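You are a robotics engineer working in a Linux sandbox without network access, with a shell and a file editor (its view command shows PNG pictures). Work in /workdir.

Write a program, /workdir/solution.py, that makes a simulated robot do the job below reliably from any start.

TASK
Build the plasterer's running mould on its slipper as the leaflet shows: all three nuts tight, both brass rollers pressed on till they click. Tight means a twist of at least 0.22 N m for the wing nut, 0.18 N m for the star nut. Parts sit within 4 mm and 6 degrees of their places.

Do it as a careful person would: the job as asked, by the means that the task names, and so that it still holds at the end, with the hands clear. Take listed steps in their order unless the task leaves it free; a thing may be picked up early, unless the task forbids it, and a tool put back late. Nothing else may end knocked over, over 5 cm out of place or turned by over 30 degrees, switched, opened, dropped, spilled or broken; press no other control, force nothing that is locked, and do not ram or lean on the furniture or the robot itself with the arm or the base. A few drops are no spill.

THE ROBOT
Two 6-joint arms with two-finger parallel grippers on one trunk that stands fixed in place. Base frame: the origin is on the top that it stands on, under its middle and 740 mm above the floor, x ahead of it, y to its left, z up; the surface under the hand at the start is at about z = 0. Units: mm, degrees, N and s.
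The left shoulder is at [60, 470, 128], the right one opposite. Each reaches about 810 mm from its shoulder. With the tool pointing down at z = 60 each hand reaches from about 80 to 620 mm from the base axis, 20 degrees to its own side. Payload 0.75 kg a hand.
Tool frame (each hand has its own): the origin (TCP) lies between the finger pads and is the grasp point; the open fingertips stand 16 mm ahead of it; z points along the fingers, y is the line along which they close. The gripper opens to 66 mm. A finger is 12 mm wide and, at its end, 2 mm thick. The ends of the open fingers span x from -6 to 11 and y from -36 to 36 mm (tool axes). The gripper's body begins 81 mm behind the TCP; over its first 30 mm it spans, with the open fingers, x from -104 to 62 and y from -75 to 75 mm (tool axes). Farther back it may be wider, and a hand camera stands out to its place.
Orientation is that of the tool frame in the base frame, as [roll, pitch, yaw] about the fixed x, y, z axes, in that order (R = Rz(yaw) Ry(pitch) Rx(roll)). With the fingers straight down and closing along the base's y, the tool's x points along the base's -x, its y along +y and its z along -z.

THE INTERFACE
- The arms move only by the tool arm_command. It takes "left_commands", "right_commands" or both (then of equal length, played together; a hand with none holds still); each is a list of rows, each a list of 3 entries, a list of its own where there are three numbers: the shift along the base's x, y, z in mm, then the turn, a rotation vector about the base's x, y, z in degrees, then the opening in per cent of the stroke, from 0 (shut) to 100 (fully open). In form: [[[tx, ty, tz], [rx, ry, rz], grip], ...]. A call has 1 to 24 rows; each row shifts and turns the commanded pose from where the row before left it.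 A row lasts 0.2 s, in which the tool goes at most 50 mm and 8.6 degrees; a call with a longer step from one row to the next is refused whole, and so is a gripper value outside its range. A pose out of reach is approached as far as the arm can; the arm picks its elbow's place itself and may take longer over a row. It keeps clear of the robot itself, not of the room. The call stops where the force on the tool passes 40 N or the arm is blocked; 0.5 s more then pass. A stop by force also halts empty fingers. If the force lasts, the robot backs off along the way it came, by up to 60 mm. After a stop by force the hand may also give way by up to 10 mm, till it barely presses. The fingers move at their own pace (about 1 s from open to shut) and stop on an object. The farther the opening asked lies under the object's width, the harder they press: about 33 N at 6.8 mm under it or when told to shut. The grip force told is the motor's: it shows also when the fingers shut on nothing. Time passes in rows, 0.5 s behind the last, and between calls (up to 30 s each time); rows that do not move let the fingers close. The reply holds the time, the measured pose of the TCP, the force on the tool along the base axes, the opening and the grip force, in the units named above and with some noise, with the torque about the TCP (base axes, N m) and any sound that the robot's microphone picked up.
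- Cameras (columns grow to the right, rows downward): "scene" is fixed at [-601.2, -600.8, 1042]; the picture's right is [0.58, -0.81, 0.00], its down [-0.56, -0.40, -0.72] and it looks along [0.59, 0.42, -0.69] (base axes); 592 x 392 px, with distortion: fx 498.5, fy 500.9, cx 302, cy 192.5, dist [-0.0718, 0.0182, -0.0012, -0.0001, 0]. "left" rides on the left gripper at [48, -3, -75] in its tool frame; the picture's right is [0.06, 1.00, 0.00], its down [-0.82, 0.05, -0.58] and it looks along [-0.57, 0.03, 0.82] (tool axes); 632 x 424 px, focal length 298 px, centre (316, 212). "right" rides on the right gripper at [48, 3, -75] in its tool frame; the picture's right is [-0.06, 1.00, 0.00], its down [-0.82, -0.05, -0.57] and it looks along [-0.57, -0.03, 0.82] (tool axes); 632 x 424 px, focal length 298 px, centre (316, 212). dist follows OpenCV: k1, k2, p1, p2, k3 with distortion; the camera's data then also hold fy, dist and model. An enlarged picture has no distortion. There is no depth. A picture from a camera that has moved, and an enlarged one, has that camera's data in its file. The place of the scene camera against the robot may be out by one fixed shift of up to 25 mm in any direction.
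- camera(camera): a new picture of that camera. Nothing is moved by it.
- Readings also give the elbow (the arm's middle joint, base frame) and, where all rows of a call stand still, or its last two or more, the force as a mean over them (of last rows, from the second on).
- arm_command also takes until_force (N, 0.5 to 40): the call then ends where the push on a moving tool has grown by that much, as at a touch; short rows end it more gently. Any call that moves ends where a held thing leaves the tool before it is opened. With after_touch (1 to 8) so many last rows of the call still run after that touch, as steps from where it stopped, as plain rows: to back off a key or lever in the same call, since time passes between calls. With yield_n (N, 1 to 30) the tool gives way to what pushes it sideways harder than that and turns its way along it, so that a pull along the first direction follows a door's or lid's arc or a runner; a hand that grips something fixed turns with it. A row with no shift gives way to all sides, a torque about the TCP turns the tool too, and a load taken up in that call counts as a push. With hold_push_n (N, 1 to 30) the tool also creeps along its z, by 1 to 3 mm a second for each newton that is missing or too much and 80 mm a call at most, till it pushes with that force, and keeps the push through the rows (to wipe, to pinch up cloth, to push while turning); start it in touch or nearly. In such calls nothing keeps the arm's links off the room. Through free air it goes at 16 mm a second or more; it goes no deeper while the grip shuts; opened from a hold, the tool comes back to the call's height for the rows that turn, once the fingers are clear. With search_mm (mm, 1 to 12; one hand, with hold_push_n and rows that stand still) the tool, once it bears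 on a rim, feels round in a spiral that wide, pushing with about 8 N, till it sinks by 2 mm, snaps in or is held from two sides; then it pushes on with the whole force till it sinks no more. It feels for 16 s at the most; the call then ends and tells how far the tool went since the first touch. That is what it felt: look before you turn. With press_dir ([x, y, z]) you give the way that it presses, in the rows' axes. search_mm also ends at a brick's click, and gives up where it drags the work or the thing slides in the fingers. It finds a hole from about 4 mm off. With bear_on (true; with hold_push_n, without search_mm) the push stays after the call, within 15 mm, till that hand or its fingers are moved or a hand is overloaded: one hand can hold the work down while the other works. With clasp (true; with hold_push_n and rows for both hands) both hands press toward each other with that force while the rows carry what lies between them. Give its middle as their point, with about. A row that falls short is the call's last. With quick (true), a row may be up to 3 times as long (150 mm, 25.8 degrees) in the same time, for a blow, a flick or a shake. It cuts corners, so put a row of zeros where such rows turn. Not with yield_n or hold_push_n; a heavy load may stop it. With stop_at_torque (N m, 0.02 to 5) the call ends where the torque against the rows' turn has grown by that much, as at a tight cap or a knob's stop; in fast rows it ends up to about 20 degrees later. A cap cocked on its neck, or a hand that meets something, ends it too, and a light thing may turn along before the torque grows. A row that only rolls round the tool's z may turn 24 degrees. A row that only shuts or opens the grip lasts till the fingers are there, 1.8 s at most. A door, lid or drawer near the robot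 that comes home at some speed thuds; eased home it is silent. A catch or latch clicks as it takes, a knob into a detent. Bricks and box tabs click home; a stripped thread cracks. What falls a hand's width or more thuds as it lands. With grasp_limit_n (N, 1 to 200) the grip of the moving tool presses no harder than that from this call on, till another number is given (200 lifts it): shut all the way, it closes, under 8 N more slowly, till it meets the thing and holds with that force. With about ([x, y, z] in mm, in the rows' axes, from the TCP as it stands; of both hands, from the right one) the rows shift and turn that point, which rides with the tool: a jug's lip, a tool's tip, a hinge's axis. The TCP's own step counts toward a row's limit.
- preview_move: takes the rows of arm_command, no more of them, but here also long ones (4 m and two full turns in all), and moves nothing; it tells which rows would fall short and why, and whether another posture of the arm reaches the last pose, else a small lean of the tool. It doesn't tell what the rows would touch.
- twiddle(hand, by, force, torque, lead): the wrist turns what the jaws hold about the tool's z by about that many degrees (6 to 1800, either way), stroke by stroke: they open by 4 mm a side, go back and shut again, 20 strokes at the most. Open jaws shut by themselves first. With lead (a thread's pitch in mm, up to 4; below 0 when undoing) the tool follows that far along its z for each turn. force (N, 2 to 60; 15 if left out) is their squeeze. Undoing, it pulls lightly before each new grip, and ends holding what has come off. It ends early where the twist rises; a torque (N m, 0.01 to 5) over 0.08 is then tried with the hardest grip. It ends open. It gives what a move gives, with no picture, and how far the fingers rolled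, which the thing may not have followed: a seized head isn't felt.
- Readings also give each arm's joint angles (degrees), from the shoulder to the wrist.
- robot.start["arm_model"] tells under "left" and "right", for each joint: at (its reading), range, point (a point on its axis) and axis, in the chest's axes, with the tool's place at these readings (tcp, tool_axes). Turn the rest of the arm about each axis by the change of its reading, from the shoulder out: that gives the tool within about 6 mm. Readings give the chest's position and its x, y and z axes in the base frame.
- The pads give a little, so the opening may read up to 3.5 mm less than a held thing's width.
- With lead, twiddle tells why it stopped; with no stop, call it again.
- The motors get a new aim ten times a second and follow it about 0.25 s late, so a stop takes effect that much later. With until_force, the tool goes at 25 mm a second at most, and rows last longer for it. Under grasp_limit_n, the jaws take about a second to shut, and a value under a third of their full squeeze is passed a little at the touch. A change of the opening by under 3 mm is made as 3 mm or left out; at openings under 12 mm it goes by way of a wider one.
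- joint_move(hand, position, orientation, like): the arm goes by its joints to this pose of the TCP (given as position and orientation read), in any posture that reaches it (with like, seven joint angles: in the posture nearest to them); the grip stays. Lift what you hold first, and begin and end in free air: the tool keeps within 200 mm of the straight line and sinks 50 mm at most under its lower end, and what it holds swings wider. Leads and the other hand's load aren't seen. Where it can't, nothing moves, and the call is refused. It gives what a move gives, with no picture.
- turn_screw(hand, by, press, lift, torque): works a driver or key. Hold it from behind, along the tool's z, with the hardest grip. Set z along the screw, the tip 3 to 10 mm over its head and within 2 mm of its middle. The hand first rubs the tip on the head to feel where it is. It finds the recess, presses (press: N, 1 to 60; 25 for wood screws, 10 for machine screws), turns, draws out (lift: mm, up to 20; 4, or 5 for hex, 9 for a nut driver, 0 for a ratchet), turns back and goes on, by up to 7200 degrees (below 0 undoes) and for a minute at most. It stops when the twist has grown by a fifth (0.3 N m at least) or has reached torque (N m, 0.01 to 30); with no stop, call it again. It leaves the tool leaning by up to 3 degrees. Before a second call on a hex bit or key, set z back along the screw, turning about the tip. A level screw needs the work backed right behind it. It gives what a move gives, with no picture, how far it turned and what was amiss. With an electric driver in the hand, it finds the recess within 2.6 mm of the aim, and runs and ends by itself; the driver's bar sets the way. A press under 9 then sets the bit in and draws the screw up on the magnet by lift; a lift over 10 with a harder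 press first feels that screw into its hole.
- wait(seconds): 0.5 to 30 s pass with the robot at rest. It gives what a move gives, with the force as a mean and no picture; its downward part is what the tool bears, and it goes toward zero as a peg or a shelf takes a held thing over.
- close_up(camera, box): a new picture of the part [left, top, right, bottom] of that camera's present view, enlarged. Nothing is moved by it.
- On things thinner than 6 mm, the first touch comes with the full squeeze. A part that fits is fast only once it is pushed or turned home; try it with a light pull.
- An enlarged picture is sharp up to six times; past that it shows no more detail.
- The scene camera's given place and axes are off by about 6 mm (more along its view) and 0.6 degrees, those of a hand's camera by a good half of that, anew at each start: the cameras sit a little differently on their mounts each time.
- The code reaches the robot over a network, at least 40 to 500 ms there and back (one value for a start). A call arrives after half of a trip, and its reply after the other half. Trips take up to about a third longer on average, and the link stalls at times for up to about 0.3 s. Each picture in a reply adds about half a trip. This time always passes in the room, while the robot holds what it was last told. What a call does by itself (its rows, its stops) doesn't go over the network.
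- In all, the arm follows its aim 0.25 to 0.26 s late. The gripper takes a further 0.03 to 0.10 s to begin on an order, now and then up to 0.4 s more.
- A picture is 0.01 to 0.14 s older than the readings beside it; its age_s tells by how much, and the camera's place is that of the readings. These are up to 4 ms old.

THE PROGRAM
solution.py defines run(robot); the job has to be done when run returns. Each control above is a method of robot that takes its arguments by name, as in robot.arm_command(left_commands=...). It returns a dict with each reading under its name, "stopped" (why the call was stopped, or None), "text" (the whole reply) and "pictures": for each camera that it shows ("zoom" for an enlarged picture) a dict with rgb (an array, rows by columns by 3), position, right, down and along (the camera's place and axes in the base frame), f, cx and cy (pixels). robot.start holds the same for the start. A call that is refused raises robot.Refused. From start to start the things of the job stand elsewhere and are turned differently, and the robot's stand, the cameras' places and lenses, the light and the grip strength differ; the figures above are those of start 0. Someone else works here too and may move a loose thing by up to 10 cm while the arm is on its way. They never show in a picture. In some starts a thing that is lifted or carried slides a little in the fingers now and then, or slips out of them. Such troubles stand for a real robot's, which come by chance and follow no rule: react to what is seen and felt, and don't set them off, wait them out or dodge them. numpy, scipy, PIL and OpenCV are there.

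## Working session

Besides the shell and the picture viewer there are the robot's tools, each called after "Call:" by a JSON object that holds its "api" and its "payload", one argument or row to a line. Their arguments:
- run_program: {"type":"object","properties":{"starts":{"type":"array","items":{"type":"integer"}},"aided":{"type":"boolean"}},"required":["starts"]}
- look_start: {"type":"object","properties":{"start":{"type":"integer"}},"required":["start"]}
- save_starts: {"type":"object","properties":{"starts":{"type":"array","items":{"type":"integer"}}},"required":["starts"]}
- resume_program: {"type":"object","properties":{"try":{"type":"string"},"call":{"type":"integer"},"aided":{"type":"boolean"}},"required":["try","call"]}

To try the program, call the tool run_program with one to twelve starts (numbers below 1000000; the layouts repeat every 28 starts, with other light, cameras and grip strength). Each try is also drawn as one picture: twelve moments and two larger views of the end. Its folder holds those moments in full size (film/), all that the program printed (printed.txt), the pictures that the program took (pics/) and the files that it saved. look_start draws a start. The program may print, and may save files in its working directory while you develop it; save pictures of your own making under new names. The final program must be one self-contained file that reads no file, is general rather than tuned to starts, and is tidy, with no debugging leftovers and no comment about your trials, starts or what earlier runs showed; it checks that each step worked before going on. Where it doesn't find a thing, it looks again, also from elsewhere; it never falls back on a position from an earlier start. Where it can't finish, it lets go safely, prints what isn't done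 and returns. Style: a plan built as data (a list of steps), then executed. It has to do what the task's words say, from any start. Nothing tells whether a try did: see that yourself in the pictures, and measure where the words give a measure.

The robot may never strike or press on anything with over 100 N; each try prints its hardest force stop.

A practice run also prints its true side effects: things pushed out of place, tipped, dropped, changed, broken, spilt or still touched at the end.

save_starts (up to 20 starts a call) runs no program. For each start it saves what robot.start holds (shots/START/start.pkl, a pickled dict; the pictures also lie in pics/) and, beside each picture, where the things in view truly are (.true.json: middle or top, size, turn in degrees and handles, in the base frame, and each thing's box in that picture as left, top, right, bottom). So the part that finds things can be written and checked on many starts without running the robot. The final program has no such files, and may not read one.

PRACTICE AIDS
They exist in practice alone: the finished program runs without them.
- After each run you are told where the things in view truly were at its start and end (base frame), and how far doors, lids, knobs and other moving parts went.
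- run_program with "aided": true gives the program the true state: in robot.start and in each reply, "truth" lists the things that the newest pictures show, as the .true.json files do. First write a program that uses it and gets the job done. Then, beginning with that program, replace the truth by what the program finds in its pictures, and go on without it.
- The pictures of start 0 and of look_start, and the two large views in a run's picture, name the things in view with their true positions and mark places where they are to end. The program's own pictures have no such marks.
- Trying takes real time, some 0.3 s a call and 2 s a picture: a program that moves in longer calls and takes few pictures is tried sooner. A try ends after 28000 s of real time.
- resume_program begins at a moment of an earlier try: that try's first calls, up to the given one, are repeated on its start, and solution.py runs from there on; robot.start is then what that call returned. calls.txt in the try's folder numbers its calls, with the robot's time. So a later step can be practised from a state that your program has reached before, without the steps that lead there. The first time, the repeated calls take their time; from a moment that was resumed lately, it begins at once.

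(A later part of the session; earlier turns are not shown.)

```bash
cd /workdir && cat src/c_sight.py src/d_belief.py
```

```text
# ---------------------------------------------------------------- seeing

class Picture:
    """A picture with its lens. The camera's axes are right, down and along."""

    def __init__(self, data):
        self.rgb = np.ascontiguousarray(data["rgb"])
        self.f = float(data["f"])
        self.centre = np.array([data["cx"], data["cy"]], float) - 0.5
        self.size = np.array(self.rgb.shape[1::-1])
        axes = Rotation.from_matrix(np.array([data["right"], data["down"], data["along"]]).T).as_matrix()
        self.told = pose(data["position"], axes)
        self.smooth = cv2.GaussianBlur(self.rgb.astype(np.float32), (0, 0), 0.6)

    def project(self, camera, points):
        p = at(inv(camera), points)
        return self.centre + self.f * p[..., :2] / np.maximum(p[..., 2:], 1.0), p[..., 2]

    def rays(self, camera, pixels):
        """Base-frame rays, each one unit deep."""
        d = (np.asarray(pixels, float) - self.centre) / self.f
        return np.concatenate([d, np.ones_like(d[..., :1])], -1) @ camera[:3, :3].T

    def on_level(self, camera, pixels, z):
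        rays = self.rays(camera, pixels)
        return camera[:3, 3] + rays * ((z - camera[2, 3]) / np.minimum(rays[..., 2:], -1e-3))

    def holds(self, pixels, margin=0):
        return ((pixels >= margin) & (pixels <= self.size - 1 - margin)).all(-1)


def sample(image, pixels):
    pixels = pixels.astype(np.float32)
    return cv2.remap(image, pixels[..., 0], pixels[..., 1], cv2.INTER_LINEAR, borderMode=cv2.BORDER_REPLICATE)


def cast(bodies, eye, rays):
    """What each ray meets first among (solids, pose) bodies: depth, body, stuff and face normal."""
    depth = np.full(len(rays), np.inf)
    which = np.full(len(rays), -1)
    stuff = np.full(len(rays), BENCH)
    normal = np.tile(Z, (len(rays), 1))
    for k, (solids, T) in enumerate(bodies):
        local, start = rays @ T[:3, :3], at(inv(T), eye)
        directions = unit(local)
        for solid in solids if len(rays) else ():
            away = solid.middle - start
            slack = away @ away - solid.radius ** 2
            near = np.flatnonzero(directions @ away > np.sqrt(slack)) if slack > 0 else np.arange(len(rays))
            if len(near):
                t, face = solid.hit(start, local[near])
                nearer = t < depth[near] - 1e-4
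                near = near[nearer]
                depth[near], which[near], stuff[near] = t[nearer], k, solid.stuff
                normal[near] = solid.normals[face[nearer]] @ T[:3, :3].T
    return depth, which, stuff, normal


class Outline:
    """Points on the edges that a body should show among others, with the stuffs on their near and far sides."""

    def __init__(self, picture, camera, body, others, spacing=4.0):
        eye, found, (solids, T) = camera[:3, 3], [np.zeros((0, 6))], body
        start = at(inv(T), eye)
        for solid in solids:
            front = (solid.normals @ start > solid.offsets)[solid.faces]
            shown = (front[:, 0] != front[:, 1]) | (front[:, 0] & solid.creased)
            edges = np.flatnonzero(front[:, 0] & (solid.faces[:, 0] < 2) if solid.sharp == LIDS else shown)
            if solid.sharp == BLUNT or not len(edges):
                continue
            ends = at(T, solid.corners)[solid.ends[edges]]
            pixels, depth = picture.project(camera, ends)
            length = np.minimum(np.linalg.norm(pixels[:, 1] - pixels[:, 0], axis=1), 1500) * (depth.max(1) > 15)
            counts = np.diff(np.r_[0, np.floor(np.cumsum(length) / spacing + 0.5)]).astype(int)
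            e = np.repeat(np.arange(len(edges)), counts)
            share = (np.arange(len(e)) - np.repeat(np.cumsum(counts) - counts, counts) + 0.5) / counts[e]
            along = ends[e, 1] - ends[e, 0]
            found.append(np.c_[ends[e, 0] + share[:, None] * along, unit(along)])
        found = np.vstack(found)
        found = found[at(inv(camera), found[:, :3])[:, 2] > 15]
        found = found[picture.holds(picture.project(camera, found[:, :3])[0], 4)]
        points, n = found[:, :3], len(found)
        pixels, depth = picture.project(camera, points)
        tangent = unit(picture.project(camera, points + 0.1 * found[:, 3:6])[0] - pixels)
        across = tangent[:, ::-1] * (1, -1)
        probes = pixels + np.array([0, -0.7, 0.7, -2.5, 2.5, -5, 5])[:, None, None] * across
        far, _, stuff, normal = (a.reshape(7, n, *a.shape[1:]) for a in
                                 cast([body] + others, eye, picture.rays(camera, probes.reshape(-1, 2))))
        plain = (stuff[1] == stuff[3]) & (stuff[2] == stuff[4])
        same = (stuff[1] == stuff[2]) & (((normal[1] * normal[2]).sum(1) > 0.6) | np.isin(stuff[1], (BLACK, BRASS, ROBOT)))
        keep = (far[0] > depth - 0.6) & plain & ~same & ((stuff != ROBOT).all(0) | (solids[0].stuff == ROBOT))
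        swap = (far[2] < far[1])[keep, None]
        self.points, self.pixels, self.depth = points[keep], pixels[keep], depth[keep]
        self.across = np.where(swap, -across[keep], across[keep])
        self.stuff = np.where(swap, stuff[2:0:-1, keep].T, stuff[1:3, keep].T)


# Typical log(red / green), log(blue / green) and log brightness of each stuff.
TINTS = np.array([[0.17, -0.38, 5.1], [0.52, -0.43, 4.5], [0.3, -0.4, 4.9], [0.03, -0.05, 4.8], [0.03, -0.05, 4.5],
                  [-0.2, -0.22, 4.5], [0.35, -1.1, 4.7], [0.05, -0.03, 3.4], [0.2, -0.2, 3.2], [0.05, -0.1, 2.8],
                  [0.04, -0.1, 5.3], [0.03, -0.05, 4.8]])
SURE_SHADE = np.isin(np.arange(len(TINTS)), (BLACK, HOLE, ROBOT))


def tints(rgb):
    logs = np.log(rgb + 8.0)
    return np.stack([logs[..., 0] - logs[..., 1], logs[..., 2] - logs[..., 1], np.log(rgb.mean(-1) + 12.0)], -1)


def edge_merit(near, far, stuff):
    """How well the tints on both sides of an edge (points by trials by 3) suit the stuffs there; 0 to 1.
    A thing's own tint with its shadow beyond suits as well, and steel may mirror any colour."""
    change, expected = far - near, TINTS[stuff[:, 1]] - TINTS[stuff[:, 0]]
    shaded = SURE_SHADE[stuff].any(1)
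    colour = expected[:, :2] * ~shaded[:, None]
    size = np.linalg.norm(colour, axis=1)
    hue = (change[..., :2] * unit(colour)[:, None]).sum(-1) / np.clip(0.36 * size, 0.07, 0.2)[:, None]
    shade = np.where(shaded[:, None], change[..., 2] * np.sign(expected[:, 2:]) / 0.6, np.abs(change[..., 2]) / 0.3)
    share = np.where(size > 0.12, 0.65, 0.0)[:, None]
    likeness = np.exp(-((near[..., :2] - TINTS[stuff[:, :1], :2]) ** 2).sum(-1) / 0.06) * ~shaded[:, None]
    shadow = likeness * np.tanh(-change[..., 2] / 0.4)
    mirror = 0.6 * (stuff[:, :1] == STEEL) * np.tanh(np.abs(change[..., 2]) / 0.5)
    return np.maximum(np.maximum(share * np.tanh(hue) + (1 - share) * np.tanh(shade), shadow), mirror)


def edge_profiles(picture, outline, reach):
    """Merit and steepness at half-pixel steps across each outline point."""
    steps = np.arange(-2 * reach - 5, 2 * reach + 6) / 2
    spots = outline.pixels[:, None] + steps[None, :, None] * outline.across[:, None]
    along = (outline.across[:, ::-1] * (1, -1))[:, None]
    rgb = sum(sample(picture.smooth, spots + k * along) for k in (-1.2, 0, 1.2)) / 3
    tint, colour = tints(rgb), rgb - rgb.mean(2, keepdims=True)
    near, far = np.dstack([tint[:, :-10, :2], tint[:, 2:-8, 2]]), np.dstack([tint[:, 10:, :2], tint[:, 8:-2, 2]])
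    slopes = np.dstack([rgb[:, 6:-4] - rgb[:, 4:-6], colour[:, 8:-2] - colour[:, 2:-8]])
    return steps[5:-5], edge_merit(near, far, outline.stuff) * picture.holds(spots[:, 5:-5], 1), np.linalg.norm(slopes, axis=2)


def find_edges(picture, outline, reach):
    """How far across each outline point its edge lies, in pixels, and how clear that edge is."""
    steps, merit, steep = edge_profiles(picture, outline, reach)
    peak = (steep[:, 1:-1] >= steep[:, :-2]) & (steep[:, 1:-1] > steep[:, 2:])
    rating = merit[:, 1:-1] * peak * np.tanh(steep[:, 1:-1] / 12) * (steep[:, 1:-1] / steep.max(1, keepdims=True).clip(1)) ** 0.3
    best = (rating * (1 - 0.4 * (steps[1:-1] / reach) ** 2)).argmax(1)
    rows = np.arange(len(best))
    a, b, c = (steep[rows, best + k] for k in range(3))
    return steps[best + 1] + 0.25 * (a - c) / np.minimum(a - 2 * b + c, -1e-6).clip(None, -np.abs(a - c) / 2), rating[rows, best]


def pixel_rows(picture, camera, points):
    """How each point's column and row change with each base-frame twist of its body."""
    p = at(inv(camera), points)
    g = (np.eye(3)[:2] - (p[:, :2] / p[:, 2:])[:, :, None] * Z) * (picture.f / p[:, 2, None, None]) @ camera[:3, :3].T
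    return np.concatenate([g, np.cross(points[:, None], g)], 2)


def edge_rows(picture, camera, points, across):
    return np.einsum("ni,nij->nj", across, pixel_rows(picture, camera, points))


def seek(picture, outline, spread, rng, tries=1500):
    """The best match of an outline whose pixels move by spread @ z, for z of unit variance: an annealed search."""
    chosen = rng.permutation(len(outline.pixels))[:220]
    pixels, across, stuff = outline.pixels[chosen, None], outline.across[chosen, None], outline.stuff[chosen]
    _, sizes, ways = np.linalg.svd(spread[chosen].reshape(2 * len(chosen), -1), full_matrices=False)
    sizes = sizes / np.sqrt(len(chosen))
    ways, sizes = ways[sizes > 0.3][:9], sizes[sizes > 0.3][:9]
    if not len(sizes):
        return np.zeros(spread.shape[2])
    basis = spread[chosen] @ ways.T
    z = rng.normal(size=(2 * tries, len(sizes))) * 1.15
    z[0] = 0
    gaps = np.geomspace(max(sizes[0] / 3.5, 2.0), 1.3, 6)
    for gap in gaps:
        tint = tints(cv2.GaussianBlur(picture.smooth, (0, 0), 0.45 * gap))
        spots = pixels + (basis @ z.T).transpose(0, 2, 1)
        merit = edge_merit(sample(tint, spots - gap * across), sample(tint, spots + gap * across), stuff)
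        score = np.where(picture.holds(spots), merit, 0.3).mean(0) - 0.004 * (z ** 2).sum(1)
        best = z[np.argsort(-score)[:tries // 25]]
        jitter = np.minimum(0.8 * gap / sizes, 0.7) * rng.uniform(0.15, 1, (tries, 1))
        z = np.vstack([best, best[rng.integers(len(best), size=tries)] + rng.normal(size=(tries, len(sizes))) * jitter])
    return best[0] @ ways


Match = namedtuple("Match", "step weight pull quality count")


def match(picture, camera, body, others, spread, rng):
    """Fit a body to a picture's edges, by a step from its pose that has the covariance spread beforehand.
    Gives that step, the information (weight and pull) that the edges hold about it, and the share of them that was seen."""
    solids, T = body
    step, root, prior = np.zeros(6), np.linalg.cholesky(spread), np.linalg.inv(spread)

    def outline(spacing):
        return Outline(picture, camera, (solids, T @ nudge(step)), others, spacing)

    edges = outline(6.0)
    if len(edges.points) < 8:
        return None
    scale = picture.f / np.median(edges.depth)
    spacing = np.clip(len(edges.points) / 40, 2.5, 12)
    for share in (1.0, 0.3):
        swing = pixel_rows(picture, camera, edges.points) @ twists(T @ nudge(step)) @ root * share
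        if len(swing) >= 8 and np.sqrt((swing ** 2).sum((1, 2)).mean()) > 2.0:
            step = step + share * root @ seek(picture, edges, swing, rng)
            edges = outline(spacing)
    blur = np.hypot(0.45, 0.12 * scale)
    for reach in (7, 5, 4, 3.5):
        edges = outline(spacing)
        if len(edges.points) < 12:
            return None
        offsets, clear = find_edges(picture, edges, int(np.ceil(reach * blur)))
        rows = edge_rows(picture, camera, edges.points, edges.across) @ twists(T @ nudge(step))
        change = np.zeros(6)
        for width in (0.7 * reach, 0.5 * reach, 0.4 * reach):
            misses = (offsets - rows @ change) / blur
            weights = clear / (1 + (misses / width) ** 2) ** 2 / blur ** 2 * min(1, 40 / len(rows))
            weight = rows.T @ (rows * weights[:, None])
            change = np.linalg.solve(weight + prior, rows.T @ (weights * offsets) - prior @ step)
        step = step + change
    telling = np.where((edges.stuff[:, 0] == edges.stuff[:, 1]) | (edges.stuff == GLINT).any(1), 0.3, 1.0)
    quality = float(np.average((clear > 0.25) & (np.abs(misses) < 2), weights=telling))
    return Match(step, weight, (weight + prior) @ step, quality, telling.sum())


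# ---------------------------------------------------------------- what is known

class Belief:
    """One Gaussian estimate of the arms' errors, the cameras' mounts and the things' poses."""

    def __init__(self):
        self.cov, self.members = np.zeros((0, 0)), []

    def enrol(self, member, spreads):
        self.members.append(member)
        self.cov = block_diag(self.cov, np.diag(np.square(spreads)))
        return slice(len(self.cov) - len(spreads), len(self.cov))

    def between(self, body, frame):
        """How the unknowns move a body against a frame, as steps in the body's own axes."""
        return np.linalg.solve(twists(body.pose), body.rows() - (0 if frame is None else frame.rows()))

    def spread(self, body, frame, play=(0.12, 0.12, 0.12, 0.06, 0.06, 0.06)):
        rows = self.between(body, frame)
        return rows @ self.cov @ rows.T + np.diag(np.square(play))

    def learn(self, body, frame, spread, found):
        """Take in a match of the body against the frame, in rounds, since the step may be a large one."""
        rows = self.between(body, frame)
        play = spread - rows @ self.cov @ rows.T
        step = (spread - play) @ np.linalg.solve(np.eye(6) + found.weight @ spread, found.pull)
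        wanted = inv(frame.pose) @ body.pose @ nudge(step)
        miss = step + play @ np.linalg.solve(np.eye(6) + found.weight @ spread, found.pull)
        for _ in range(3):
            change = self.cov @ rows.T @ np.linalg.solve(rows @ self.cov @ rows.T + play, miss)
            for member in self.members:
                member.correct(change[member.slots])
            rows, miss = self.between(body, frame), step_of(inv(body.pose) @ frame.pose @ wanted)
        lever = self.cov @ rows.T
        self.cov -= lever @ np.linalg.solve(np.eye(6) + found.weight @ (rows @ lever + play), found.weight) @ lever.T
        self.cov = (self.cov + self.cov.T) / 2


class Body:
    """Solids that rest on the bench (no parent), on another body or in a hand."""

    def __init__(self, belief, name, solids):
        self.belief, self.name, self.solids = belief, name, solids
        self.parent, self.local, self.placed = None, np.eye(4), False
        self.slots = belief.enrol(self, np.zeros(6))

    @property
    def known(self):
        return self.placed and getattr(self.parent, "known", True)

    @property
    def pose(self):
        return self.local if self.parent is None else self.parent.pose @ self.local

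    @property
    def shape(self):
        return self.solids, self.pose

    def rows(self):
        rows = np.zeros((6, len(self.belief.cov))) if self.parent is None else self.parent.rows()
        rows[:, self.slots] += twists(self.pose)
        return rows

    def correct(self, step):
        """Go by a screw motion, and leave the doubt about the pose as it was for the parent."""
        change = pose(turn(step[3:] / 2) @ step[:3], turn(step[3:]))
        self.local = self.local @ change
        carry, cov = np.linalg.solve(twists(change), twists(np.eye(4))), self.belief.cov
        cov[self.slots] = carry @ cov[self.slots]
        cov[:, self.slots] = cov[:, self.slots] @ carry.T

    def put(self, parent, T, spreads, frame=None):
        """Start afresh from this pose, unsure by the spreads along and about a frame's axes."""
        self.parent, self.placed = parent, True
        self.local = T if parent is None else inv(parent.pose) @ T
        self.belief.cov[self.slots] = self.belief.cov[:, self.slots] = 0
        self.loosen(spreads, frame)

    def lose(self):
        """Keep its pose only as a hint of where to look for it."""
        self.put(None, self.pose, np.zeros(6))
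        self.placed = False

    def loosen(self, spreads, frame=None):
        root = np.diag(np.array(spreads, float))
        if frame is not None:
            root = np.linalg.solve(twists(self.pose), twists(frame) @ root)
        self.belief.cov[self.slots, self.slots] += root @ root.T
```

```bash
cd /workdir && cat src/e_arm.py src/f_cell.py
```

```text
# ---------------------------------------------------------------- an arm

class Trouble(Exception):
    """A step didn't go as planned; the things named with it have to be found anew."""

    def __init__(self, text, *lost):
        super().__init__(text)
        self.lost = lost


OPEN = 66.1
JOINT_ERROR = (1.0, 1.0, 1.0, 2.5, 2.5, 2.5)
BASE_ERROR = (4.0, 3.0, 1.5)
DRIFT = np.array([0.8, 0.8, 0.8, 0.2, 0.2, 0.2])
STIFFNESS = np.array([43.0, 265.0, 227.0, 10.4, 37.0, 10.4])
MOUNT_ERROR = (3.5, 3.5, 3.5, 0.35, 0.35, 0.35)
HAND_SKIN, LINK_SKIN = skin(HAND, 12), skin(LINK, 24)
FINGER_SKIN = np.vstack([skin(finger_shape(8)[0::4], 4.5), skin(finger_shape(8), 10)])


def finger_skin(opening):
    return FINGER_SKIN + np.outer(np.sign(FINGER_SKIN[:, 1]), Y) * (opening - 8) / 2


def give(q):
    """How far each joint's aim lies off its reading by gravity, and how much more either way by friction."""
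    forearm = np.sin(np.radians(q[1] + q[2]))
    sag = -np.array([0, 0.97 * np.sin(np.radians(q[1] + 31)) + 0.33 * forearm, 0.39 * forearm, 0, 0, 0])
    return sag, np.array([0.16, 0.11 + 0.64 * abs(sag[1]), 0.48, 0.13, 0.19, 0.14])


def reading(reply, side):
    axes = Rotation.from_euler("xyz", reply[side + "_orientation"], degrees=True).as_matrix()
    return pose(reply[side + "_position"], axes)


class Arm:
    """An arm: where it truly is for its readings, and how to get it somewhere in spite of its friction."""

    def __init__(self, cell, side):
        self.cell, self.side, self.belief = cell, side, cell.belief
        self.sign = 1 if side == "left" else -1
        self.shoulder = np.array([60.0, 470.0 * self.sign, 128.0])
        self.errors = np.zeros(15)
        self.slots = self.belief.enrol(self, np.r_[JOINT_ERROR, BASE_ERROR, DRIFT])
        start = cell.robot.start
        self.read = reading(start, side)
        self.q = inverse(self.shoulder, self.read)
        self.aim = inverse(self.shoulder, pose(self.read[:3, 3] + 5 * Z, downward(0)))
        self.doubt = np.full(6, 0.05)
        self.opening = self.grip = OPEN
        self.load, self.clamp, self.short = None, 0.0, False
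        self.fingers = Body(self.belief, "fingers", finger_shape(OPEN))
        self.fingers.put(self, self.pose, np.zeros(6))
        self.view = Picture(start["pictures"][side])
        self.mount = inv(self.read) @ self.view.told
        self.camera = Body(self.belief, "camera", [])
        self.camera.put(self, self.pose @ self.mount, MOUNT_ERROR)

    def chain(self, q):
        T, points, axes = forward(self.shoulder + self.errors[6:9], q + self.errors[:6])
        return T @ nudge(self.errors[9:]), points, axes

    @property
    def pose(self):
        return self.chain(self.q)[0]

    def joints(self, T):
        """The readings at which the tool truly has this pose."""
        return inverse(self.shoulder + self.errors[6:9], T @ inv(nudge(self.errors[9:]))) - self.errors[:6]

    def rows(self):
        T, points, axes = self.chain(self.q)
        rows = np.zeros((6, len(self.belief.cov)))
        rows[:, self.slots] = np.c_[np.radians(np.c_[np.cross(points, axes), axes].T), np.eye(6)[:, :3], twists(T)]
        return rows

    def correct(self, step):
        self.errors += step

    def links(self, q):
        """The poses of the tool, the forearm and the upper arm."""
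        T, points, axes = self.chain(q)
        poses = [T]
        for a, b in ((points[2], points[3]), (points[1], points[2])):
            poses.append(pose(a, np.c_[unit(b - a), axes[1], np.cross(unit(b - a), axes[1])]))
        return poses

    def spare(self, q, opening):
        """How far the hand stays outside the zone that the robot keeps clear round its own shoulder."""
        T = forward(self.shoulder, q)[0]
        if norm(T[:2, 3] - self.shoulder[:2]) > 330:
            return 100.0
        points = at(T, np.vstack([finger_skin(opening), HAND_SKIN]))
        out = np.linalg.norm(points[:, :2] - self.shoulder[:2], axis=1)
        return float(np.hypot(out, 1.33 * (points[:, 2] - 47).clip(0)).min() - 109)

    def shapes(self):
        tool, forearm, upper = self.links(self.q)
        return [(self.fingers.solids, tool), (HAND, tool), (LINK, forearm), (LINK, upper)]

    def note(self, read, opening=None):
        """Take a new reading. What was learnt of the error near the last pose fades with the way gone."""
        step = step_of(inv(self.read) @ read)
        keep = np.exp(-norm(step[:3]) / 500 - norm(step[3:]) / 150)
        drift = slice(self.slots.stop - 6, self.slots.stop)
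        self.errors[9:] *= keep
        self.belief.cov[drift] *= keep
        self.belief.cov[:, drift] *= keep
        self.belief.cov[drift, drift] += np.diag(DRIFT ** 2 * (1 - keep ** 2))
        self.read, self.q = read, inverse(self.shoulder, read)
        if opening is not None and opening != self.opening:
            self.opening, self.fingers.solids = opening, finger_shape(opening)

    def snap(self, box=None):
        robot = self.cell.robot
        reply = robot.camera(camera=self.side) if box is None else robot.close_up(camera=self.side, box=box)
        picture = Picture(reply["pictures"][self.side if box is None else "zoom"])
        self.note(picture.told @ inv(self.mount))
        return picture

    def send(self, rows, **options):
        """Play (shift, turn) rows at the present grip; gives the last reply."""
        share = float(np.clip(100 * self.grip / OPEN, 0, 100))
        rows = [[[float(v) for v in shift], [float(v) for v in spin], share] for shift, spin in rows]
        for done in range(0, len(rows), 24):
            reply = self.cell.call("arm_command", **{self.side + "_commands": rows[done:done + 24]}, **options)
            if reply["stopped"]:
                break
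        self.short = "out of reach" in reply["text"]
        for arm in self.cell.arms if reply["stopped"] else [self] * self.short:
            arm.aim, arm.doubt = arm.q + give(arm.q)[0] * (not reply["stopped"]), np.full(6, 0.5)
        if self.load is not None and (self.opening < 0.6 * self.clamp - 1 or "left the tool" in str(reply["stopped"])):
            thing, self.load = self.load, None
            raise Trouble("the %s slipped out of the fingers" % thing.name, thing)
        return reply

    def pause(self, rows=1, **options):
        return self.send([(np.zeros(3), np.zeros(3))] * rows, **options)

    def set_grip(self, width, **options):
        self.grip = width
        return self.pause(**options)

    def strain(self, force, point):
        """The degrees by which each joint's aim has to lead for a force at a point of the tool's frame."""
        T, points, axes = self.chain(self.q)
        return np.degrees(np.cross(axes, at(T, point) - points) @ force / 1000 / STIFFNESS)

    def follow(self, path, pace=30.0, free=True, push=np.zeros(6), **options):
        """Go through joint readings, leading each joint by its sag, its friction and a push.
        A free move shows where the robot's aim really lies."""
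        last, aims, way = self.q, [self.aim], np.zeros(6)
        for q in path:
            going = np.abs(q - last) > 0.05
            way = np.where(going, np.sign(q - last), way)
            last = np.where(going, q, last)
            sag, play = give(q)
            aims.append(q + sag + way * (play - 0.04) + push)
        poses = [forward(self.shoulder, aims[0])[0]]
        for a, b in zip(aims, aims[1:]):
            count = int(np.abs(b - a).max() > 0.005)
            new = []
            while count:
                new = [forward(self.shoulder, a + (b - a) * k / count)[0] for k in range(1, count + 1)]
                steps = np.array([step_of(inv(A) @ B) for A, B in zip(poses[-1:] + new, new)])
                excess = max(np.linalg.norm(steps[:, :3], axis=1).max() / pace, np.linalg.norm(steps[:, 3:], axis=1).max() / 8.3)
                if excess <= 1:
                    break
                count = int(count * excess) + 1
            poses += new
        self.aim = aims[-1]
        before = poses[max(len(poses) - 2, 0)]
        easing = (0.55, 0.87) if norm(before[:3, 3] - poses[-1][:3, 3]) > 14 else ()
        poses = (poses[:-1] or poses) + [blend(before, poses[-1], share) for share in easing] + poses[-1:]
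        reply = self.send([(B[:3, 3] - A[:3, 3], turn_of(B[:3, :3] @ A[:3, :3].T)) for A, B in zip(poses, poses[1:])], **options)
        self.doubt += 0.001 + 0.0003 * np.abs(aims[-1] - aims[0]).max()
        if free and not reply["stopped"] and not self.short:
            miss = self.q - path[-1]
            gain = self.doubt / (self.doubt + 0.035) * ((way != 0) | (np.abs(miss) > 0.15))
            self.aim = self.aim + gain * np.clip(miss, -2, 2)
            self.doubt = self.doubt * (1 - gain) + 0.1 * miss ** 2 * (np.abs(miss) > 0.5)
        return reply

    def bear(self, force, point=(3.15, 0, 15.5)):
        """Push with a force from where the hand stands; with none, it stands easy."""
        lead = self.strain(np.array(force, float), point)
        lead += np.clip(4 * lead, -1, 1) * give(self.q)[1]
        return self.follow([self.q], free=False, push=lead)

    def roll(self, by, rate=23.0, **options):
        """Turn the hand round its own axis by the last joint alone."""
        count, axis = int(abs(by) / rate) + 1, forward(self.shoulder, self.aim)[0][:3, 2]
        self.aim = self.aim + np.eye(6)[5] * by
        return self.send([(np.zeros(3), axis * by / count)] * count, **options)

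    def straight(self, T, spacing=8.0):
        """Joint readings along the straight way to a pose."""
        start = self.pose
        step = step_of(inv(start) @ T)
        count = int(max(norm(step[:3]) / spacing, norm(step[3:]) / 6)) + 1
        return [np.clip(self.joints(blend(start, T, k / count)), JOINT_LOW, JOINT_HIGH) for k in range(1, count + 1)]

    def line(self, T, pace=12.0, **options):
        return self.follow(self.straight(T, 0.8 * pace), pace + 8, **options)

    def settle(self, T, within=0.8, point=(0, 0, 8), tries=8):
        """Ease a point of the tool's frame to where the pose has it; tells whether it got there."""
        for left in range(tries, -1, -1):
            miss = at(T, point) - at(self.pose, point)
            if norm(miss * (1, 1, 0.6)) < within and norm(turn_of(T[:3, :3] @ self.pose[:3, :3].T)) < 0.5 + within:
                return True
            if left:
                self.line(T)
        return False


# ---------------------------------------------------------------- the work cell

SHAPES = {"slipper": slipper_shape(), "stock": stock_shape(), "template": template_shape(), "brace": brace_shape(),
          "washer": washer_shape(), "wing nut": wing_shape(), "star nut": star_shape(), "roller": roller_shape(),
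          "tray": tray_shape(), "socket": socket_shape(), "hanger": hanger_shape(), "leaflet": leaflet_shape()}
SKINS = {kind: skin(solids, 30 if kind == "leaflet" else 7) for kind, solids in SHAPES.items()}
PAIRED = ("brace", "washer", "wing nut", "roller")
SIZE_ERROR = 0.4
TRUNK = (trunk_shape(), np.eye(4))


class Cell:
    """The robot among the things: looking at them, and moving between them without touching any."""

    def __init__(self, robot):
        self.robot, self.belief, self.rng = robot, Belief(), np.random.default_rng(0)
        self.left, self.right = self.arms = Arm(self, "left"), Arm(self, "right")
        self.things = [Body(self.belief, kind, solids) for kind, solids in SHAPES.items()
                       for _ in range(2 if kind in PAIRED else 1)]
        for arm in self.arms:
            self.fit(arm.view, arm, arm.fingers)

    def all(self, kind):
        return [thing for thing in self.things if thing.name == kind]

    def one(self, kind):
        return self.all(kind)[0]

    def other(self, arm):
        return self.right if arm is self.left else self.left

    def call(self, control, **arguments):
        reply = getattr(self.robot, control)(**arguments)
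        for arm in self.arms:
            arm.note(reading(reply, arm.side), reply[arm.side + "_opening"])
        return reply

    def around(self, arm, *skip):
        """The shapes of all that is in an arm's way."""
        return ([thing.shape for thing in self.things if thing.known and thing not in skip]
                + self.other(arm).shapes() + [TRUNK])

    def landmarks(self, thing):
        """The larger things near a thing, which show where a camera is."""
        return [body for body in self.things if body.name in ("slipper", "tray", "stock", "brace")
                and body is not thing and body.known and not isinstance(body.parent, Arm)
                and norm(body.pose[:3, 3] - thing.pose[:3, 3]) < 200]

    # ---- looking

    def measure(self, picture, arm, thing, slack=np.zeros(6), hint=np.zeros((6, 6)), more=()):
        """Match a thing, and more solids with it, in a picture; a hint is information that narrows the search."""
        others = self.around(arm, thing) + ([] if thing is arm.fingers else [arm.fingers.shape])
        sight = at(inv(thing.pose), arm.camera.pose[:3, 3]) * SIZE_ERROR / np.ptp(SKINS.get(thing.name, [0, 400]), axis=0).max()
        spread = self.belief.spread(thing, arm.camera) + np.diag(np.square(slack))
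        spread[:3, :3] += np.outer(sight, sight)
        narrowed = np.linalg.inv(np.linalg.inv(spread) + hint)
        return match(picture, arm.camera.pose, (thing.solids + list(more), thing.pose), others, narrowed, self.rng), spread

    def fit(self, picture, arm, thing, slack=None):
        """Learn a thing's pose from a picture. True if it is seen, False if it is missed, None if it is out of sight.
        With a slack it is also looked for that much farther off."""
        found, spread = self.measure(picture, arm, thing)
        if found is None or found.count < 15:
            return None
        surprise = found.step @ np.linalg.solve(spread, found.step)
        good = found.quality >= 0.6 and surprise < min(6 + found.count / 8, 20)
        if slack is not None and (not good or found.quality < 0.8):
            wider, wide = self.measure(picture, arm, thing, np.array(slack, float))
            if wider is not None and wider.count >= 15 and wider.quality >= max(0.6, found.quality + 0.12 * good):
                thing.loosen(slack)
                found, spread, good = wider, wide, True
        if good:
            self.belief.learn(thing, arm.camera, spread, found)
        return good

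    def frame(self, arm, points):
        """The box of a hand camera's view round some points; None where enlarging would gain little."""
        p = at(inv(arm.camera.pose), points)
        size = arm.view.size.astype(float)
        pixels = arm.view.project(arm.camera.pose, points)[0]
        share = max((np.ptp(pixels, axis=0) / size).max() * 1.25, arm.view.f / np.median(p[:, 2]) / 5.5, 1 / 6)
        if share > 0.8 or p[:, 2].min() < 20:
            return None
        middle = np.clip((pixels.min(0) + pixels.max(0)) / 2, size * share / 2, size * (1 - share / 2))
        return [int(v) for v in np.r_[middle - size * share / 2, middle + size * share / 2]]

    def look(self, arm, things, points=None, slacks={}):
        """Take a picture, enlarged round the points if given, and fit the things in it in turn."""
        picture = arm.snap(None if points is None else self.frame(arm, points))
        return {thing: self.fit(picture, arm, thing, slacks.get(thing)) for thing in things if thing.known}

    # ---- keeping clear

    def room(self, arm, path, obstacles, opening=None, load=None, within=25.0, floor=0.0):
        """The least gaps that an arm keeps along joint readings: that of fingers and load, and that of the rest."""
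        opening = arm.opening if opening is None else opening
        tips = np.vstack([finger_skin(opening)] + ([] if load is None else [load]))
        poses = [arm.links(q) for q in path]
        groups = (np.vstack([at(p[0], tips) for p in poses]),
                  np.vstack([at(p[0], HAND_SKIN) for p in poses] + [at(p[1], LINK_SKIN) for p in poses]))
        fingers, rest = (min(gaps(points, obstacles, within).min(), points[:, 2].min() - floor) for points in groups)
        return np.array([fingers, min(rest, 9 + min(arm.spare(q, opening) for q in path))])

    def sweep(self, arm, a, b):
        count = int(np.abs((b - a) * (9, 9, 6, 5, 5, 2)).sum() / 14) + 2
        return np.linspace(a, b, count)

    def raised(self, arm, q):
        """Ways of getting higher from a posture: straight up, or by the shoulder alone."""
        T, ways = arm.chain(q)[0], [(0.0, q)]
        for rise in (25, 50, 80, 115, 155, 200, 260):
            up = arm.joints(moved(T, Z * rise))
            if joint_room(up) > -0.1 and np.abs(up - q).max() < 75:
                ways.append((rise, up))
            swung = q - np.eye(6)[1] * np.degrees(rise / max(norm(T[:2, 3] - arm.shoulder[:2]), 200))
            if joint_room(swung) > -0.1:
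                ways.append((1.3 * rise + 10, swung))
        return ways

    def route(self, arm, goal):
        """Joint readings that lead to the goal clear of everything, as low as can be; None if there are none."""
        obstacles = self.around(arm, arm.load)
        load = None if arm.load is None else at(arm.load.local, SKINS[arm.load.name])
        start = np.clip(arm.q, JOINT_LOW, JOINT_HIGH)
        wanted = np.array([14.0, 16.0])
        ends = [np.minimum(self.room(arm, [q], obstacles, load=load) - 1.5, wanted) for q in (start, goal)]
        known = {}

        def clear(a, b, least):
            key = (a.tobytes(), b.tobytes(), least.tobytes())
            if key not in known:
                steps = self.sweep(arm, a, b)
                known[key] = all((self.room(arm, steps[k::4], obstacles, load=load, within=16) >= least).all()
                                 for k in (2, 0, 1, 3) if len(steps) > k)
            return known[key]

        pairs = sorted(((ra + rb, a, b) for ra, a in self.raised(arm, start) for rb, b in self.raised(arm, goal)),
                       key=lambda pair: pair[0])
        for margin in (wanted, 0.4 * wanted):
            for rise, a, b in pairs:
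                least = np.minimum(margin, np.minimum(ends[0] if a is start else margin, ends[1] if b is goal else margin))
                if norm((b - a) * (9, 9, 6, 5, 5, 2)) > 90:
                    least = np.maximum(least, 0.6 * margin)
                if clear(start, a, np.minimum(ends[0], margin)) and clear(b, goal, np.minimum(ends[1], margin)) and clear(a, b, least):
                    return [a, b, goal]
        for _ in range(150):
            _, a, b = pairs[self.rng.integers(len(pairs))]
            via = np.clip((a + b) / 2 + self.rng.normal(size=6) * (15, 15, 20, 25, 25, 25) - (0, 12, 0, 0, 0, 0), JOINT_LOW, JOINT_HIGH)
            least = np.minimum(0.5 * wanted, np.minimum(*ends))
            if all(clear(p, q, least) for p, q in ((start, a), (b, goal), (a, via), (via, b))):
                return [a, via, b, goal]
        return None

    def travel(self, arm, T):
        goal = np.clip(arm.joints(T), JOINT_LOW, JOINT_HIGH)
        path = self.route(arm, goal)
        if path is None and not self.parked(self.other(arm)):
            self.park(self.other(arm))
            path = self.route(arm, goal)
        if path is None:
            raise Trouble("the %s arm has no clear way" % arm.side)
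        reply = arm.follow(path)
        if reply["stopped"] or norm(arm.pose[:3, 3] - T[:3, 3]) > 25:
            near = [thing for thing in self.things if thing.name in PAIRED + ("star nut",) and thing.known
                    and thing.parent is None and norm((thing.pose - arm.pose)[:3, 3]) < 150]
            raise Trouble("the %s arm was held up on its way" % arm.side, *near)

    def home(self, arm):
        return pose((330, 400 * arm.sign, 300), downward(-30 * arm.sign))

    def parked(self, arm):
        return norm(arm.pose[:3, 3] - self.home(arm)[:3, 3]) < 40

    def park(self, arm):
        if not self.parked(arm):
            path = self.route(arm, arm.joints(self.home(arm)))
            if path is None:
                raise Trouble("the %s arm can't get out of the way" % arm.side)
            arm.follow(path)

    def reaches(self, arm, T):
        """Whether the robot itself finds a pose clear of its own body, with a little to spare."""
        q = arm.joints(T)
        if arm.spare(q, arm.opening) > 18:
            return True
        sag, play = give(q)
        aim = q + sag + play * np.sign(q - arm.joints(moved(T, Z * 5)))
        poses = [forward(arm.shoulder, a)[0] for a in np.linspace(arm.aim, aim, 5)]
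        poses[-1] = moved(poses[-1], unit((arm.shoulder - poses[-1][:3, 3]) * (1, 1, 0)) * 1.5)
        rows = [[[float(v) for v in B[:3, 3] - A[:3, 3]], [float(v) for v in turn_of(B[:3, :3] @ A[:3, :3].T)], 100.0]
                for A, B in zip(poses, poses[1:])]
        return "4" not in self.robot.preview_move(**{arm.side + "_commands": rows})["text"].split("(")[0]

    def viewpoints(self, arm, points, distance, slopes=(25, 40, 55, 70, 85), liking=lambda ray: 0.0):
        """Tool poses from which a hand's camera sees some points, the best first."""
        points = np.atleast_2d(points)
        middle, obstacles, rated = points.mean(0), self.around(arm, arm.load), []
        for heading in range(0, 360, 15):
            for slope in slopes:
                ray = turn(Z * heading) @ turn(Y * slope) @ X
                for far in (distance, 1.3 * distance):
                    for axes, cost in ((downward(heading, slope - 55), 0.0), (downward(heading + 180, 125 - slope), 0.3)):
                        T = pose(middle - far * ray - axes @ arm.camera.local[:3, 3], axes)
                        q = arm.joints(T)
                        if joint_room(q) > 1 and q[2] > 30 and T[2, 3] > 35:
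                            cost += far / distance + np.abs(q - arm.q).max() / 300 + abs(q[3]) / 150 - liking(ray)
                            rated.append((cost, len(rated), T, q))
        best = []
        for cost, _, T, q in sorted(rated)[:90]:
            eye = at(T, arm.camera.local[:3, 3])
            depth = cast(obstacles + [(arm.fingers.solids, T)], eye, unit(points - eye))[0]
            hidden = (depth < np.linalg.norm(points - eye, axis=1) - 14).mean()
            if hidden < 0.7 and self.room(arm, [q], obstacles).min() >= 20:
                best.append((cost + 4 * hidden, len(best), T))
            if len(best) >= 12:
                break
        return [T for _, _, T in sorted(best)]

    def go_and_see(self, arm, points, distance, **wishes):
        for T in self.viewpoints(arm, points, distance, **wishes)[:4]:
            if self.route(arm, arm.joints(T)) is not None and self.reaches(arm, T):
                self.travel(arm, T)
                arm.pause(2)
                return True
        return False
```

```bash
cd /workdir && cat src/f_scout.py
```

```text
# ---------------------------------------------------------------- finding things

# Mean and scatter of the tints by which stuffs are told apart at first sight, and the stuffs that look alike.
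HUES = {BENCH: ((0.16, -0.28, 5.1), (0.05, 0.08, 0.3)), WOOD: ((0.42, -0.36, 4.6), (0.09, 0.1, 0.45)),
        STEEL: ((0.04, -0.07, 5.0), (0.08, 0.09, 0.45)), GREEN: ((-0.14, -0.18, 4.6), (0.06, 0.07, 0.6)),
        BRASS: ((0.27, -0.85, 4.8), (0.2, 0.3, 0.6)), BLACK: ((0.06, -0.05, 3.7), (0.07, 0.08, 0.6))}
ALIKE = np.array([BENCH, WOOD, WOOD, STEEL, STEEL, GREEN, BRASS, BLACK, BLACK, BLACK, STEEL, STEEL])
LOOKS = {"slipper": (WOOD,), "tray": (GREEN,), "leaflet": (STEEL,), "stock": (WOOD, GREEN), "template": (STEEL, GREEN),
         "brace": (WOOD,), "star nut": (BLACK, STEEL), "roller": (BRASS,), "washer": (STEEL,), "wing nut": (STEEL,)}
HOLDERS = {"stock": ("socket", 22.0), "template": ("hanger", 14.0)}
SYMMETRY = {"washer": 10, "roller": 10, "wing nut": 180, "star nut": 60}
PEGS = np.array([(-28.0, 40.0, 18.0), (-28.0, -40.0, 18.0)])
WORKSPACE = np.array([(-70.0, -520.0), (550.0, 520.0)])
MIRRORING = ("washer", "wing nut")
FACING = ("slipper", "tray", "leaflet")
# Poses of the left hand, above all things, to look round from: x, y, z, heading and lean. The right one's mirror them.
FIRST_VIEWS = [(260, 280, 310, 180, -5), (270, 200, 310, -110, 0), (250, 300, 310, -35, -10)]
VIEW_RANGE = (160, 90, 310, -180, -30), (380, 340, 330, 180, 10)
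SPOTS = np.array([(x, y, 10.0) for x in range(-50, 441, 20) for y in range(-420, 421, 20)])
ANYWHERE = (150, 150, 0.1, 0.05, 0.05, 40)


def in_workspace(points):
    return ((points[..., :2] > WORKSPACE[0]) & (points[..., :2] < WORKSPACE[1])).all(-1)


def allowed(kind, places, headings):
    """Whether a thing may stand so: within the robot's workspace, and the large ones facing it."""
    return in_workspace(places) & (np.abs(wrap(headings)) < (60 if kind in FACING else 181))


def over(body, points):
    """Whether points are over the board that a tray or slipper is."""
    return (np.abs(at(inv(body.pose), points))[..., :2] < body.solids[0].high[:2]).all(-1)


def likeness(tint, stuffs):
    """For each pixel, the chance that it shows one of these stuffs."""
    odds = {stuff: (1 + (((tint - mean) / scatter) ** 2).sum(-1) / 8) ** -5.5 / np.prod(scatter)
            for stuff, (mean, scatter) in HUES.items()}
    return sum(odds[stuff] for stuff in stuffs) / sum(odds.values())


def strangeness(tint, expected):
    """For each pixel, how unlike it is to the others that should show the same stuff; 0 to 1."""
    usual = np.zeros_like(tint)
    for stuff in np.unique(expected):
        usual[expected == stuff] = np.median(tint[expected == stuff], 0)
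    return 1 - np.exp(-(((tint - usual) / (0.12, 0.12, 0.55)) ** 2).sum(-1))


def spread_out(points, count):
    """So many of some points, each as far as can be from those before."""
    chosen, far = [], np.linalg.norm(points - points.mean(0), axis=1)
    for _ in range(count):
        chosen.append(points[far.argmax()])
        far = np.minimum(far if len(chosen) > 1 else np.inf, np.linalg.norm(points - chosen[-1], axis=1))
    return np.array(chosen)


def pins_down(found):
    """Whether a match leaves a thing no way to slide on its support."""
    planar = found.weight[np.ix_((0, 1, 5), (0, 1, 5))] + np.diag((1e-4, 1e-4, 1e-2))
    return np.linalg.eigvalsh(np.linalg.inv(planar)[:2, :2]).max() < 0.7 ** 2


class Scout:
    """Finding the things whose places aren't known."""

    def __init__(self, cell):
        self.cell, self.credit = cell, dict.fromkeys(cell.things, 0)
        self.chances = {thing: np.ones(len(SPOTS)) for thing in cell.things}

    def missing(self, kinds=LOOKS):
        return [thing for kind in kinds for thing in self.cell.all(kind) if not thing.placed]

    def sought(self):
        """The missing things that can be looked for: small ones only once all that they may lie on is known."""
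        return [thing for thing in self.missing() if thing.name not in SYMMETRY or len(self.supports(thing.name)) == 2]

    def odds(self, thing):
        """How likely a missing thing is to be at each spot."""
        tray, odds = self.cell.one("tray"), self.chances[thing]
        if thing.name in MIRRORING and tray.known:
            odds = odds * (1 + 100 * over(tray, SPOTS))
        return odds / odds.sum()

    def supports(self, kind):
        return [body for body in map(self.cell.one, ("tray", "slipper")) if body.known and kind in SYMMETRY]

    def stances(self, kind, places):
        """The poses in which a thing rests at some (x, y, heading). A washer may sit on a peg or lean against it."""
        T = np.tile(np.eye(4), (len(places), 1, 1))
        T[:, :3, :3] = Rotation.from_rotvec(places[:, 2:] * Z, degrees=True).as_matrix()
        T[:, :2, 3], T[:, 2, 3] = places[:, :2], HOLDERS.get(kind, (None, 0.0))[1]
        for body in self.supports(kind):
            T[over(body, T[:, :3, 3]), 2, 3] = body.solids[0].high[2]
            for peg in at(body.pose, PEGS) if (kind, body.name) == ("washer", "tray") else ():
                away = (T[:, :3, 3] - peg) * (1, 1, 0)
                far = np.linalg.norm(away, axis=1)
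                leans = far < 17.6
                tilt = np.interp(far[leans], (11.5, 13.5, 15.1, 17.6), (38, 33, 30, 26.4))
                T[leans, :3, :3] = Rotation.from_rotvec(np.cross(Z, unit(away[leans])) * tilt[:, None], degrees=True).as_matrix()
                T[leans, :3, 3] += unit(away[leans]) * (11.5 - far[leans, None]).clip(0) + np.outer(11.25 * np.sin(np.radians(tilt)), Z)
                T[far < 6] = pose(peg)
        return T

    def propose(self, picture, arm, kind, stride=3):
        """Poses in which a thing would best account for colours that nothing known accounts for: (score, pose)."""
        cell, camera, rng = self.cell, arm.camera.pose, self.cell.rng
        grid = np.stack(np.meshgrid(*(np.arange(1, n, stride) for n in picture.size)), -1)
        rays = picture.rays(camera, grid.reshape(-1, 2))
        depth, _, stuff, _ = cast(cell.around(arm) + [arm.fingers.shape], camera[:3, 3], rays)
        robot = cv2.dilate(np.uint8(stuff == ROBOT).reshape(grid.shape[:2]), np.ones((5, 5))).ravel() > 0
        tint, explained = tints(picture.smooth[1::stride, 1::stride]).reshape(-1, 3), np.isin(ALIKE[stuff], LOOKS[kind]) | robot
        own = strangeness(tint, stuff) if kind in MIRRORING else likeness(tint, LOOKS[kind])
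        own = np.clip(1.6 * own - 0.1, 0, 1) if kind not in MIRRORING else own
        ground = picture.on_level(camera, grid.reshape(-1, 2), 0)
        explained |= (stuff == BENCH) & ~in_workspace(ground)
        value, own = (2 * own - 1) * ~explained, own * np.where(explained, 0.3, 1.0)
        holder, foot = HOLDERS.get(kind, (None, 0.0))
        points = SKINS[kind] if holder is None else np.vstack([SKINS[kind], SKINS[holder]])
        points, size = spread_out(points, 60), np.ptp(points, axis=0).max()
        points += unit(points.mean(0) - points) * min(size / 25, 5)
        circle = np.array([turn(Z * a)[:2, 0] for a in range(0, 360, 20)])

        def rate(places):
            T = self.stances(kind, places)
            pixels, far = picture.project(camera, points @ T[:, :3, :3].transpose(0, 2, 1) + T[:, None, :3, 3])
            middle = pixels.mean(1, keepdims=True)
            halo = middle + 1.3 * np.abs(pixels - middle).max((1, 2), keepdims=True) * circle
            within, round_it = ((p.clip(0, picture.size - 3) / stride).astype(int) @ (1, grid.shape[1]) for p in (pixels, halo))
            shown = picture.holds(pixels) * (far < depth[within] + 8) * (far > 20)
            score = (value[within] * shown).mean(1) - own[round_it].mean(1) * (1.0 if size < 60 else 0.3)
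            return score * allowed(kind, places, places[:, 2]) * (shown.mean(1) > (0.25 if kind == "leaflet" else 0.4))

        seeds = np.flatnonzero((value > 0.3) & (rays[:, 2] < -0.15))
        if not len(seeds):
            return []
        seeds, headings = rng.choice(seeds, 40000), rng.uniform(-180, 180, 40000)
        offsets = Rotation.from_rotvec(np.outer(headings, Z), degrees=True).apply(rng.choice(points, len(seeds)))
        heights = offsets[:, 2] + foot + 8 * (kind in SYMMETRY) * rng.random(len(seeds))
        spots = camera[:3, 3] + rays[seeds] * ((heights - camera[2, 3]) / rays[seeds, 2])[:, None] - offsets
        places = np.c_[spots[:, :2], headings]
        places = places[allowed(kind, places, headings)][:5000]
        if not len(places):
            return []
        places = places[np.argsort(-rate(places))]
        bins = np.floor(places / (size / 3, size / 3, 360 if kind in SYMMETRY else 45))
        places = places[np.sort(np.unique(bins, axis=0, return_index=True)[1])[:60]]
        for reach in (1.0, 0.7, 0.5, 0.3, 0.2, 0.1):
            trials = places[:, None] + rng.normal(size=(len(places), 16, 3)) * (size / 8, size / 8, 20) * reach
            trials[:, 0] = places
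            scores = rate(trials.reshape(-1, 3)).reshape(-1, 16)
            places = trials[np.arange(len(places)), scores.argmax(1)]
        best, solid = [], [body.shape for body in cell.things if body.known] + [TRUNK]
        for score, T in sorted(zip(scores.max(1), self.stances(kind, places)), key=lambda pair: -pair[0]):
            like = [U for _, U in best if norm(T[:3, 3] - U[:3, 3]) < size / 4
                    and abs(wrap(heading_of(T) - heading_of(U), SYMMETRY.get(kind, 360))) < 35]
            if score > 0.05 and not like and (gaps(at(T, points), solid, 1) < -2).mean() < 0.15:
                best.append((score, T))
        return best

    def suppose(self, thing, T):
        """Note a thing as standing somewhere near this pose, in its holder if it has one."""
        if thing.name in HOLDERS:
            holder = self.cell.one(HOLDERS[thing.name][0])
            holder.put(None, T, ANYWHERE)
            thing.put(holder, T, (0.7, 0.7, 0.5, 0.5, 0.5, 0.7))
        elif tilt_of(T) > 5:
            thing.put(None, T, (150, 150, 1, 3, 3, 1), pose(T[:3, 3]))
        else:
            thing.put(None, T, ANYWHERE)

    def try_at(self, picture, arm, thing, T):
        """Match a thing near a pose without noting anything; gives the pose tried last, the match and its spread."""
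        size = np.ptp(SKINS[thing.name], axis=0).max()
        for narrow in (1.0, 0.4):
            self.suppose(thing, T)
            ray = unit(at(inv(T), arm.camera.pose[:3, 3]))
            hint = block_diag((np.eye(3) - np.outer(ray, ray)) / (2 + size / 25) ** 2, np.diag((0, 0, (15 if size < 60 else 7) ** -2.0)))
            found, spread = self.cell.measure(picture, arm, thing, hint=hint / narrow ** 2, more=thing.parent.solids if thing.parent else ())
            for body in [thing.parent] * (thing.name in HOLDERS) + [thing]:
                body.lose()
            if narrow < 1 or found is None or found.quality < 0.4 or found.count < 30:
                return T, found, spread
            seen = picture.project(arm.camera.pose, at(T, found.step[:3]))[0]
            place = np.r_[picture.on_level(arm.camera.pose, seen, T[2, 3])[:2], heading_of(T @ nudge(found.step))]
            T = self.stances(thing.name, place[None])[0]

    def spot(self, picture, arm, thing):
        """Look for a thing in a picture and note it if it is clearly there. Gives the (score, pose) that looked likely."""
        twins = [twin.pose[:3, 3] for twin in self.cell.all(thing.name) if twin.known]
        likely = [(score, T) for score, T in self.propose(picture, arm, thing.name)
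                  if all(norm(T[:3, 3] - twin) > 20 for twin in twins)]
        likely = [(score, T) for score, T in likely[:6] if score > 0.5 * likely[0][0]]
        tried = []
        for score, T in likely:
            T, found, spread = self.try_at(picture, arm, thing, T)
            log('   spot', thing.name, 'score %.2f' % score, step_of(T), found and 'q %.2f n %d' % (found.quality, found.count), found and found.step)
            telling = found is not None and found.count >= (35 if thing.name in SYMMETRY else 80) and pins_down(found)
            if telling and allowed(thing.name, T[:2, 3], heading_of(T)):
                tried.append((found.quality - 2 / found.count, len(tried), T, found, spread))
        if tried:
            quality, _, T, found, spread = max(tried)
            rivals = [other + 0.12 for other, _, U, _, _ in tried if thing.name not in PAIRED + tuple(SYMMETRY)
                      and abs(wrap(heading_of(U) - heading_of(T))) > 35]
            if quality > max([0.6 if thing.name == "tray" else 0.7] + rivals):
                self.suppose(thing, T)
                self.cell.belief.learn(thing, arm.camera, spread, found)
                self.credit[thing] = 0
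                log('   FOUND', thing.name, step_of(thing.pose))
        return likely

    def shown(self, arm, T, picture):
        """For each spot, the chance that a thing there is made out in such a picture from this tool pose."""
        camera = T @ arm.camera.local
        pixels, depth = picture.project(camera, SPOTS)
        away = SPOTS - camera[:3, 3]
        far = np.linalg.norm(away, axis=1)
        bodies = [thing.shape for thing in self.cell.things if thing.known] + [TRUNK, (arm.fingers.solids, T)]
        clear = cast(bodies, camera[:3, 3], unit(away))[0] > far - 30
        return picture.holds(pixels, 25) * (depth > 20) * clear * np.minimum(0.6 * picture.f / far, 0.8)

    def search(self, picture, arm):
        """Fit the known things in a picture, drop those that it belies, and look for the missing ones.
        Gives the places, the likeliest first, where a small one may be."""
        for thing in [thing for kind in LOOKS for thing in self.cell.all(kind) if thing.known]:
            self.credit[thing] += {True: 2, None: 0, False: -1}[self.cell.fit(picture, arm, thing)]
            if self.credit[thing] < -1 and thing.parent is not self.cell.one("slipper") and thing is not arm.load:
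                self.lose(thing)
        hints, missed = [], set()
        for thing in self.missing():
            if thing.name not in missed and thing in self.sought():
                likely = self.spot(picture, arm, thing)
                if not thing.known:
                    missed.add(thing.name)
                    nearness = [np.linalg.norm(SPOTS - T[:3, 3], axis=1) < 30 for _, T in likely]
                    hints += [(score * self.odds(thing)[near].sum(), T[:3, 3]) for (score, T), near in zip(likely, nearness)
                              if thing.name in SYMMETRY and score > 0.3]
        shown = self.shown(arm, arm.pose, picture)
        for thing in self.missing(missed):
            self.chances[thing] *= 1 - shown
        return [place for _, place in sorted(hints, key=lambda hint: -hint[0])]

    def lose(self, thing):
        """Note that a thing isn't where it was, though likely not far off."""
        log('LOST', thing.name, step_of(thing.pose))
        self.chances[thing] = 1 + 200 * np.exp(-(np.linalg.norm((SPOTS - thing.pose[:3, 3])[:, :2], axis=1) / 90) ** 2)
        thing.lose()

    def scan(self, arm, T):
        """Search a hand's whole view from a pose, and enlarged parts of it where small things may be."""
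        cell, tray, enlarged = self.cell, self.cell.one("tray"), []
        cell.park(cell.other(arm))
        if arm.load is None and arm.grip < OPEN:
            arm.set_grip(OPEN)
        cell.travel(arm, T)
        arm.pause(2)
        picture = arm.snap()
        hints = self.search(picture, arm)
        if tray.known and self.missing(MIRRORING):
            hints.insert(0, tray.pose[:3, 3])
        for place in hints:
            wanted = any(thing.name in SYMMETRY for thing in self.sought()) and len(enlarged) < 3
            shown = picture.holds(picture.project(arm.camera.pose, place)[0], 10)
            if wanted and shown and all(norm(place - other) > 55 for other in enlarged):
                enlarged.append(place)
                self.search(arm.snap(cell.frame(arm, place + np.vstack([np.eye(3), -np.eye(3)]) * (70, 70, 20))), arm)

    @staticmethod
    def view(arm, x, y, z, heading, lean):
        return pose((x, y * arm.sign, z), downward(heading * arm.sign, lean))

    def find(self, kinds=LOOKS, views=14):
        """Look round, each time from where the most is to be hoped for, till no thing of these kinds is missing."""
        cell = self.cell
        for _ in range(views):
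            if not self.missing(kinds):
                break
            odds = sum(self.odds(thing) for thing in self.sought())
            poses = [(arm, self.view(arm, *view)) for arm in cell.arms for view in cell.rng.uniform(*VIEW_RANGE, (30, 5))]
            poses = [(arm, T) for arm, T in poses if joint_room(arm.joints(T)) > 3]
            self.scan(*max(poses, key=lambda view: odds @ self.shown(*view, view[0].view) * (0.8 if cell.parked(view[0]) else 1)))

    def survey(self):
        """Find all things, from several sides even if fewer would do, since that also shows the arms' errors."""
        cell = self.cell
        for arm in cell.arms:
            arm.line(moved(arm.pose, Z * max(310 - arm.pose[2, 3], 0)), 25)
        for arm in (cell.right, cell.left):
            for view in FIRST_VIEWS:
                self.scan(arm, self.view(arm, *view))
        self.find()
```

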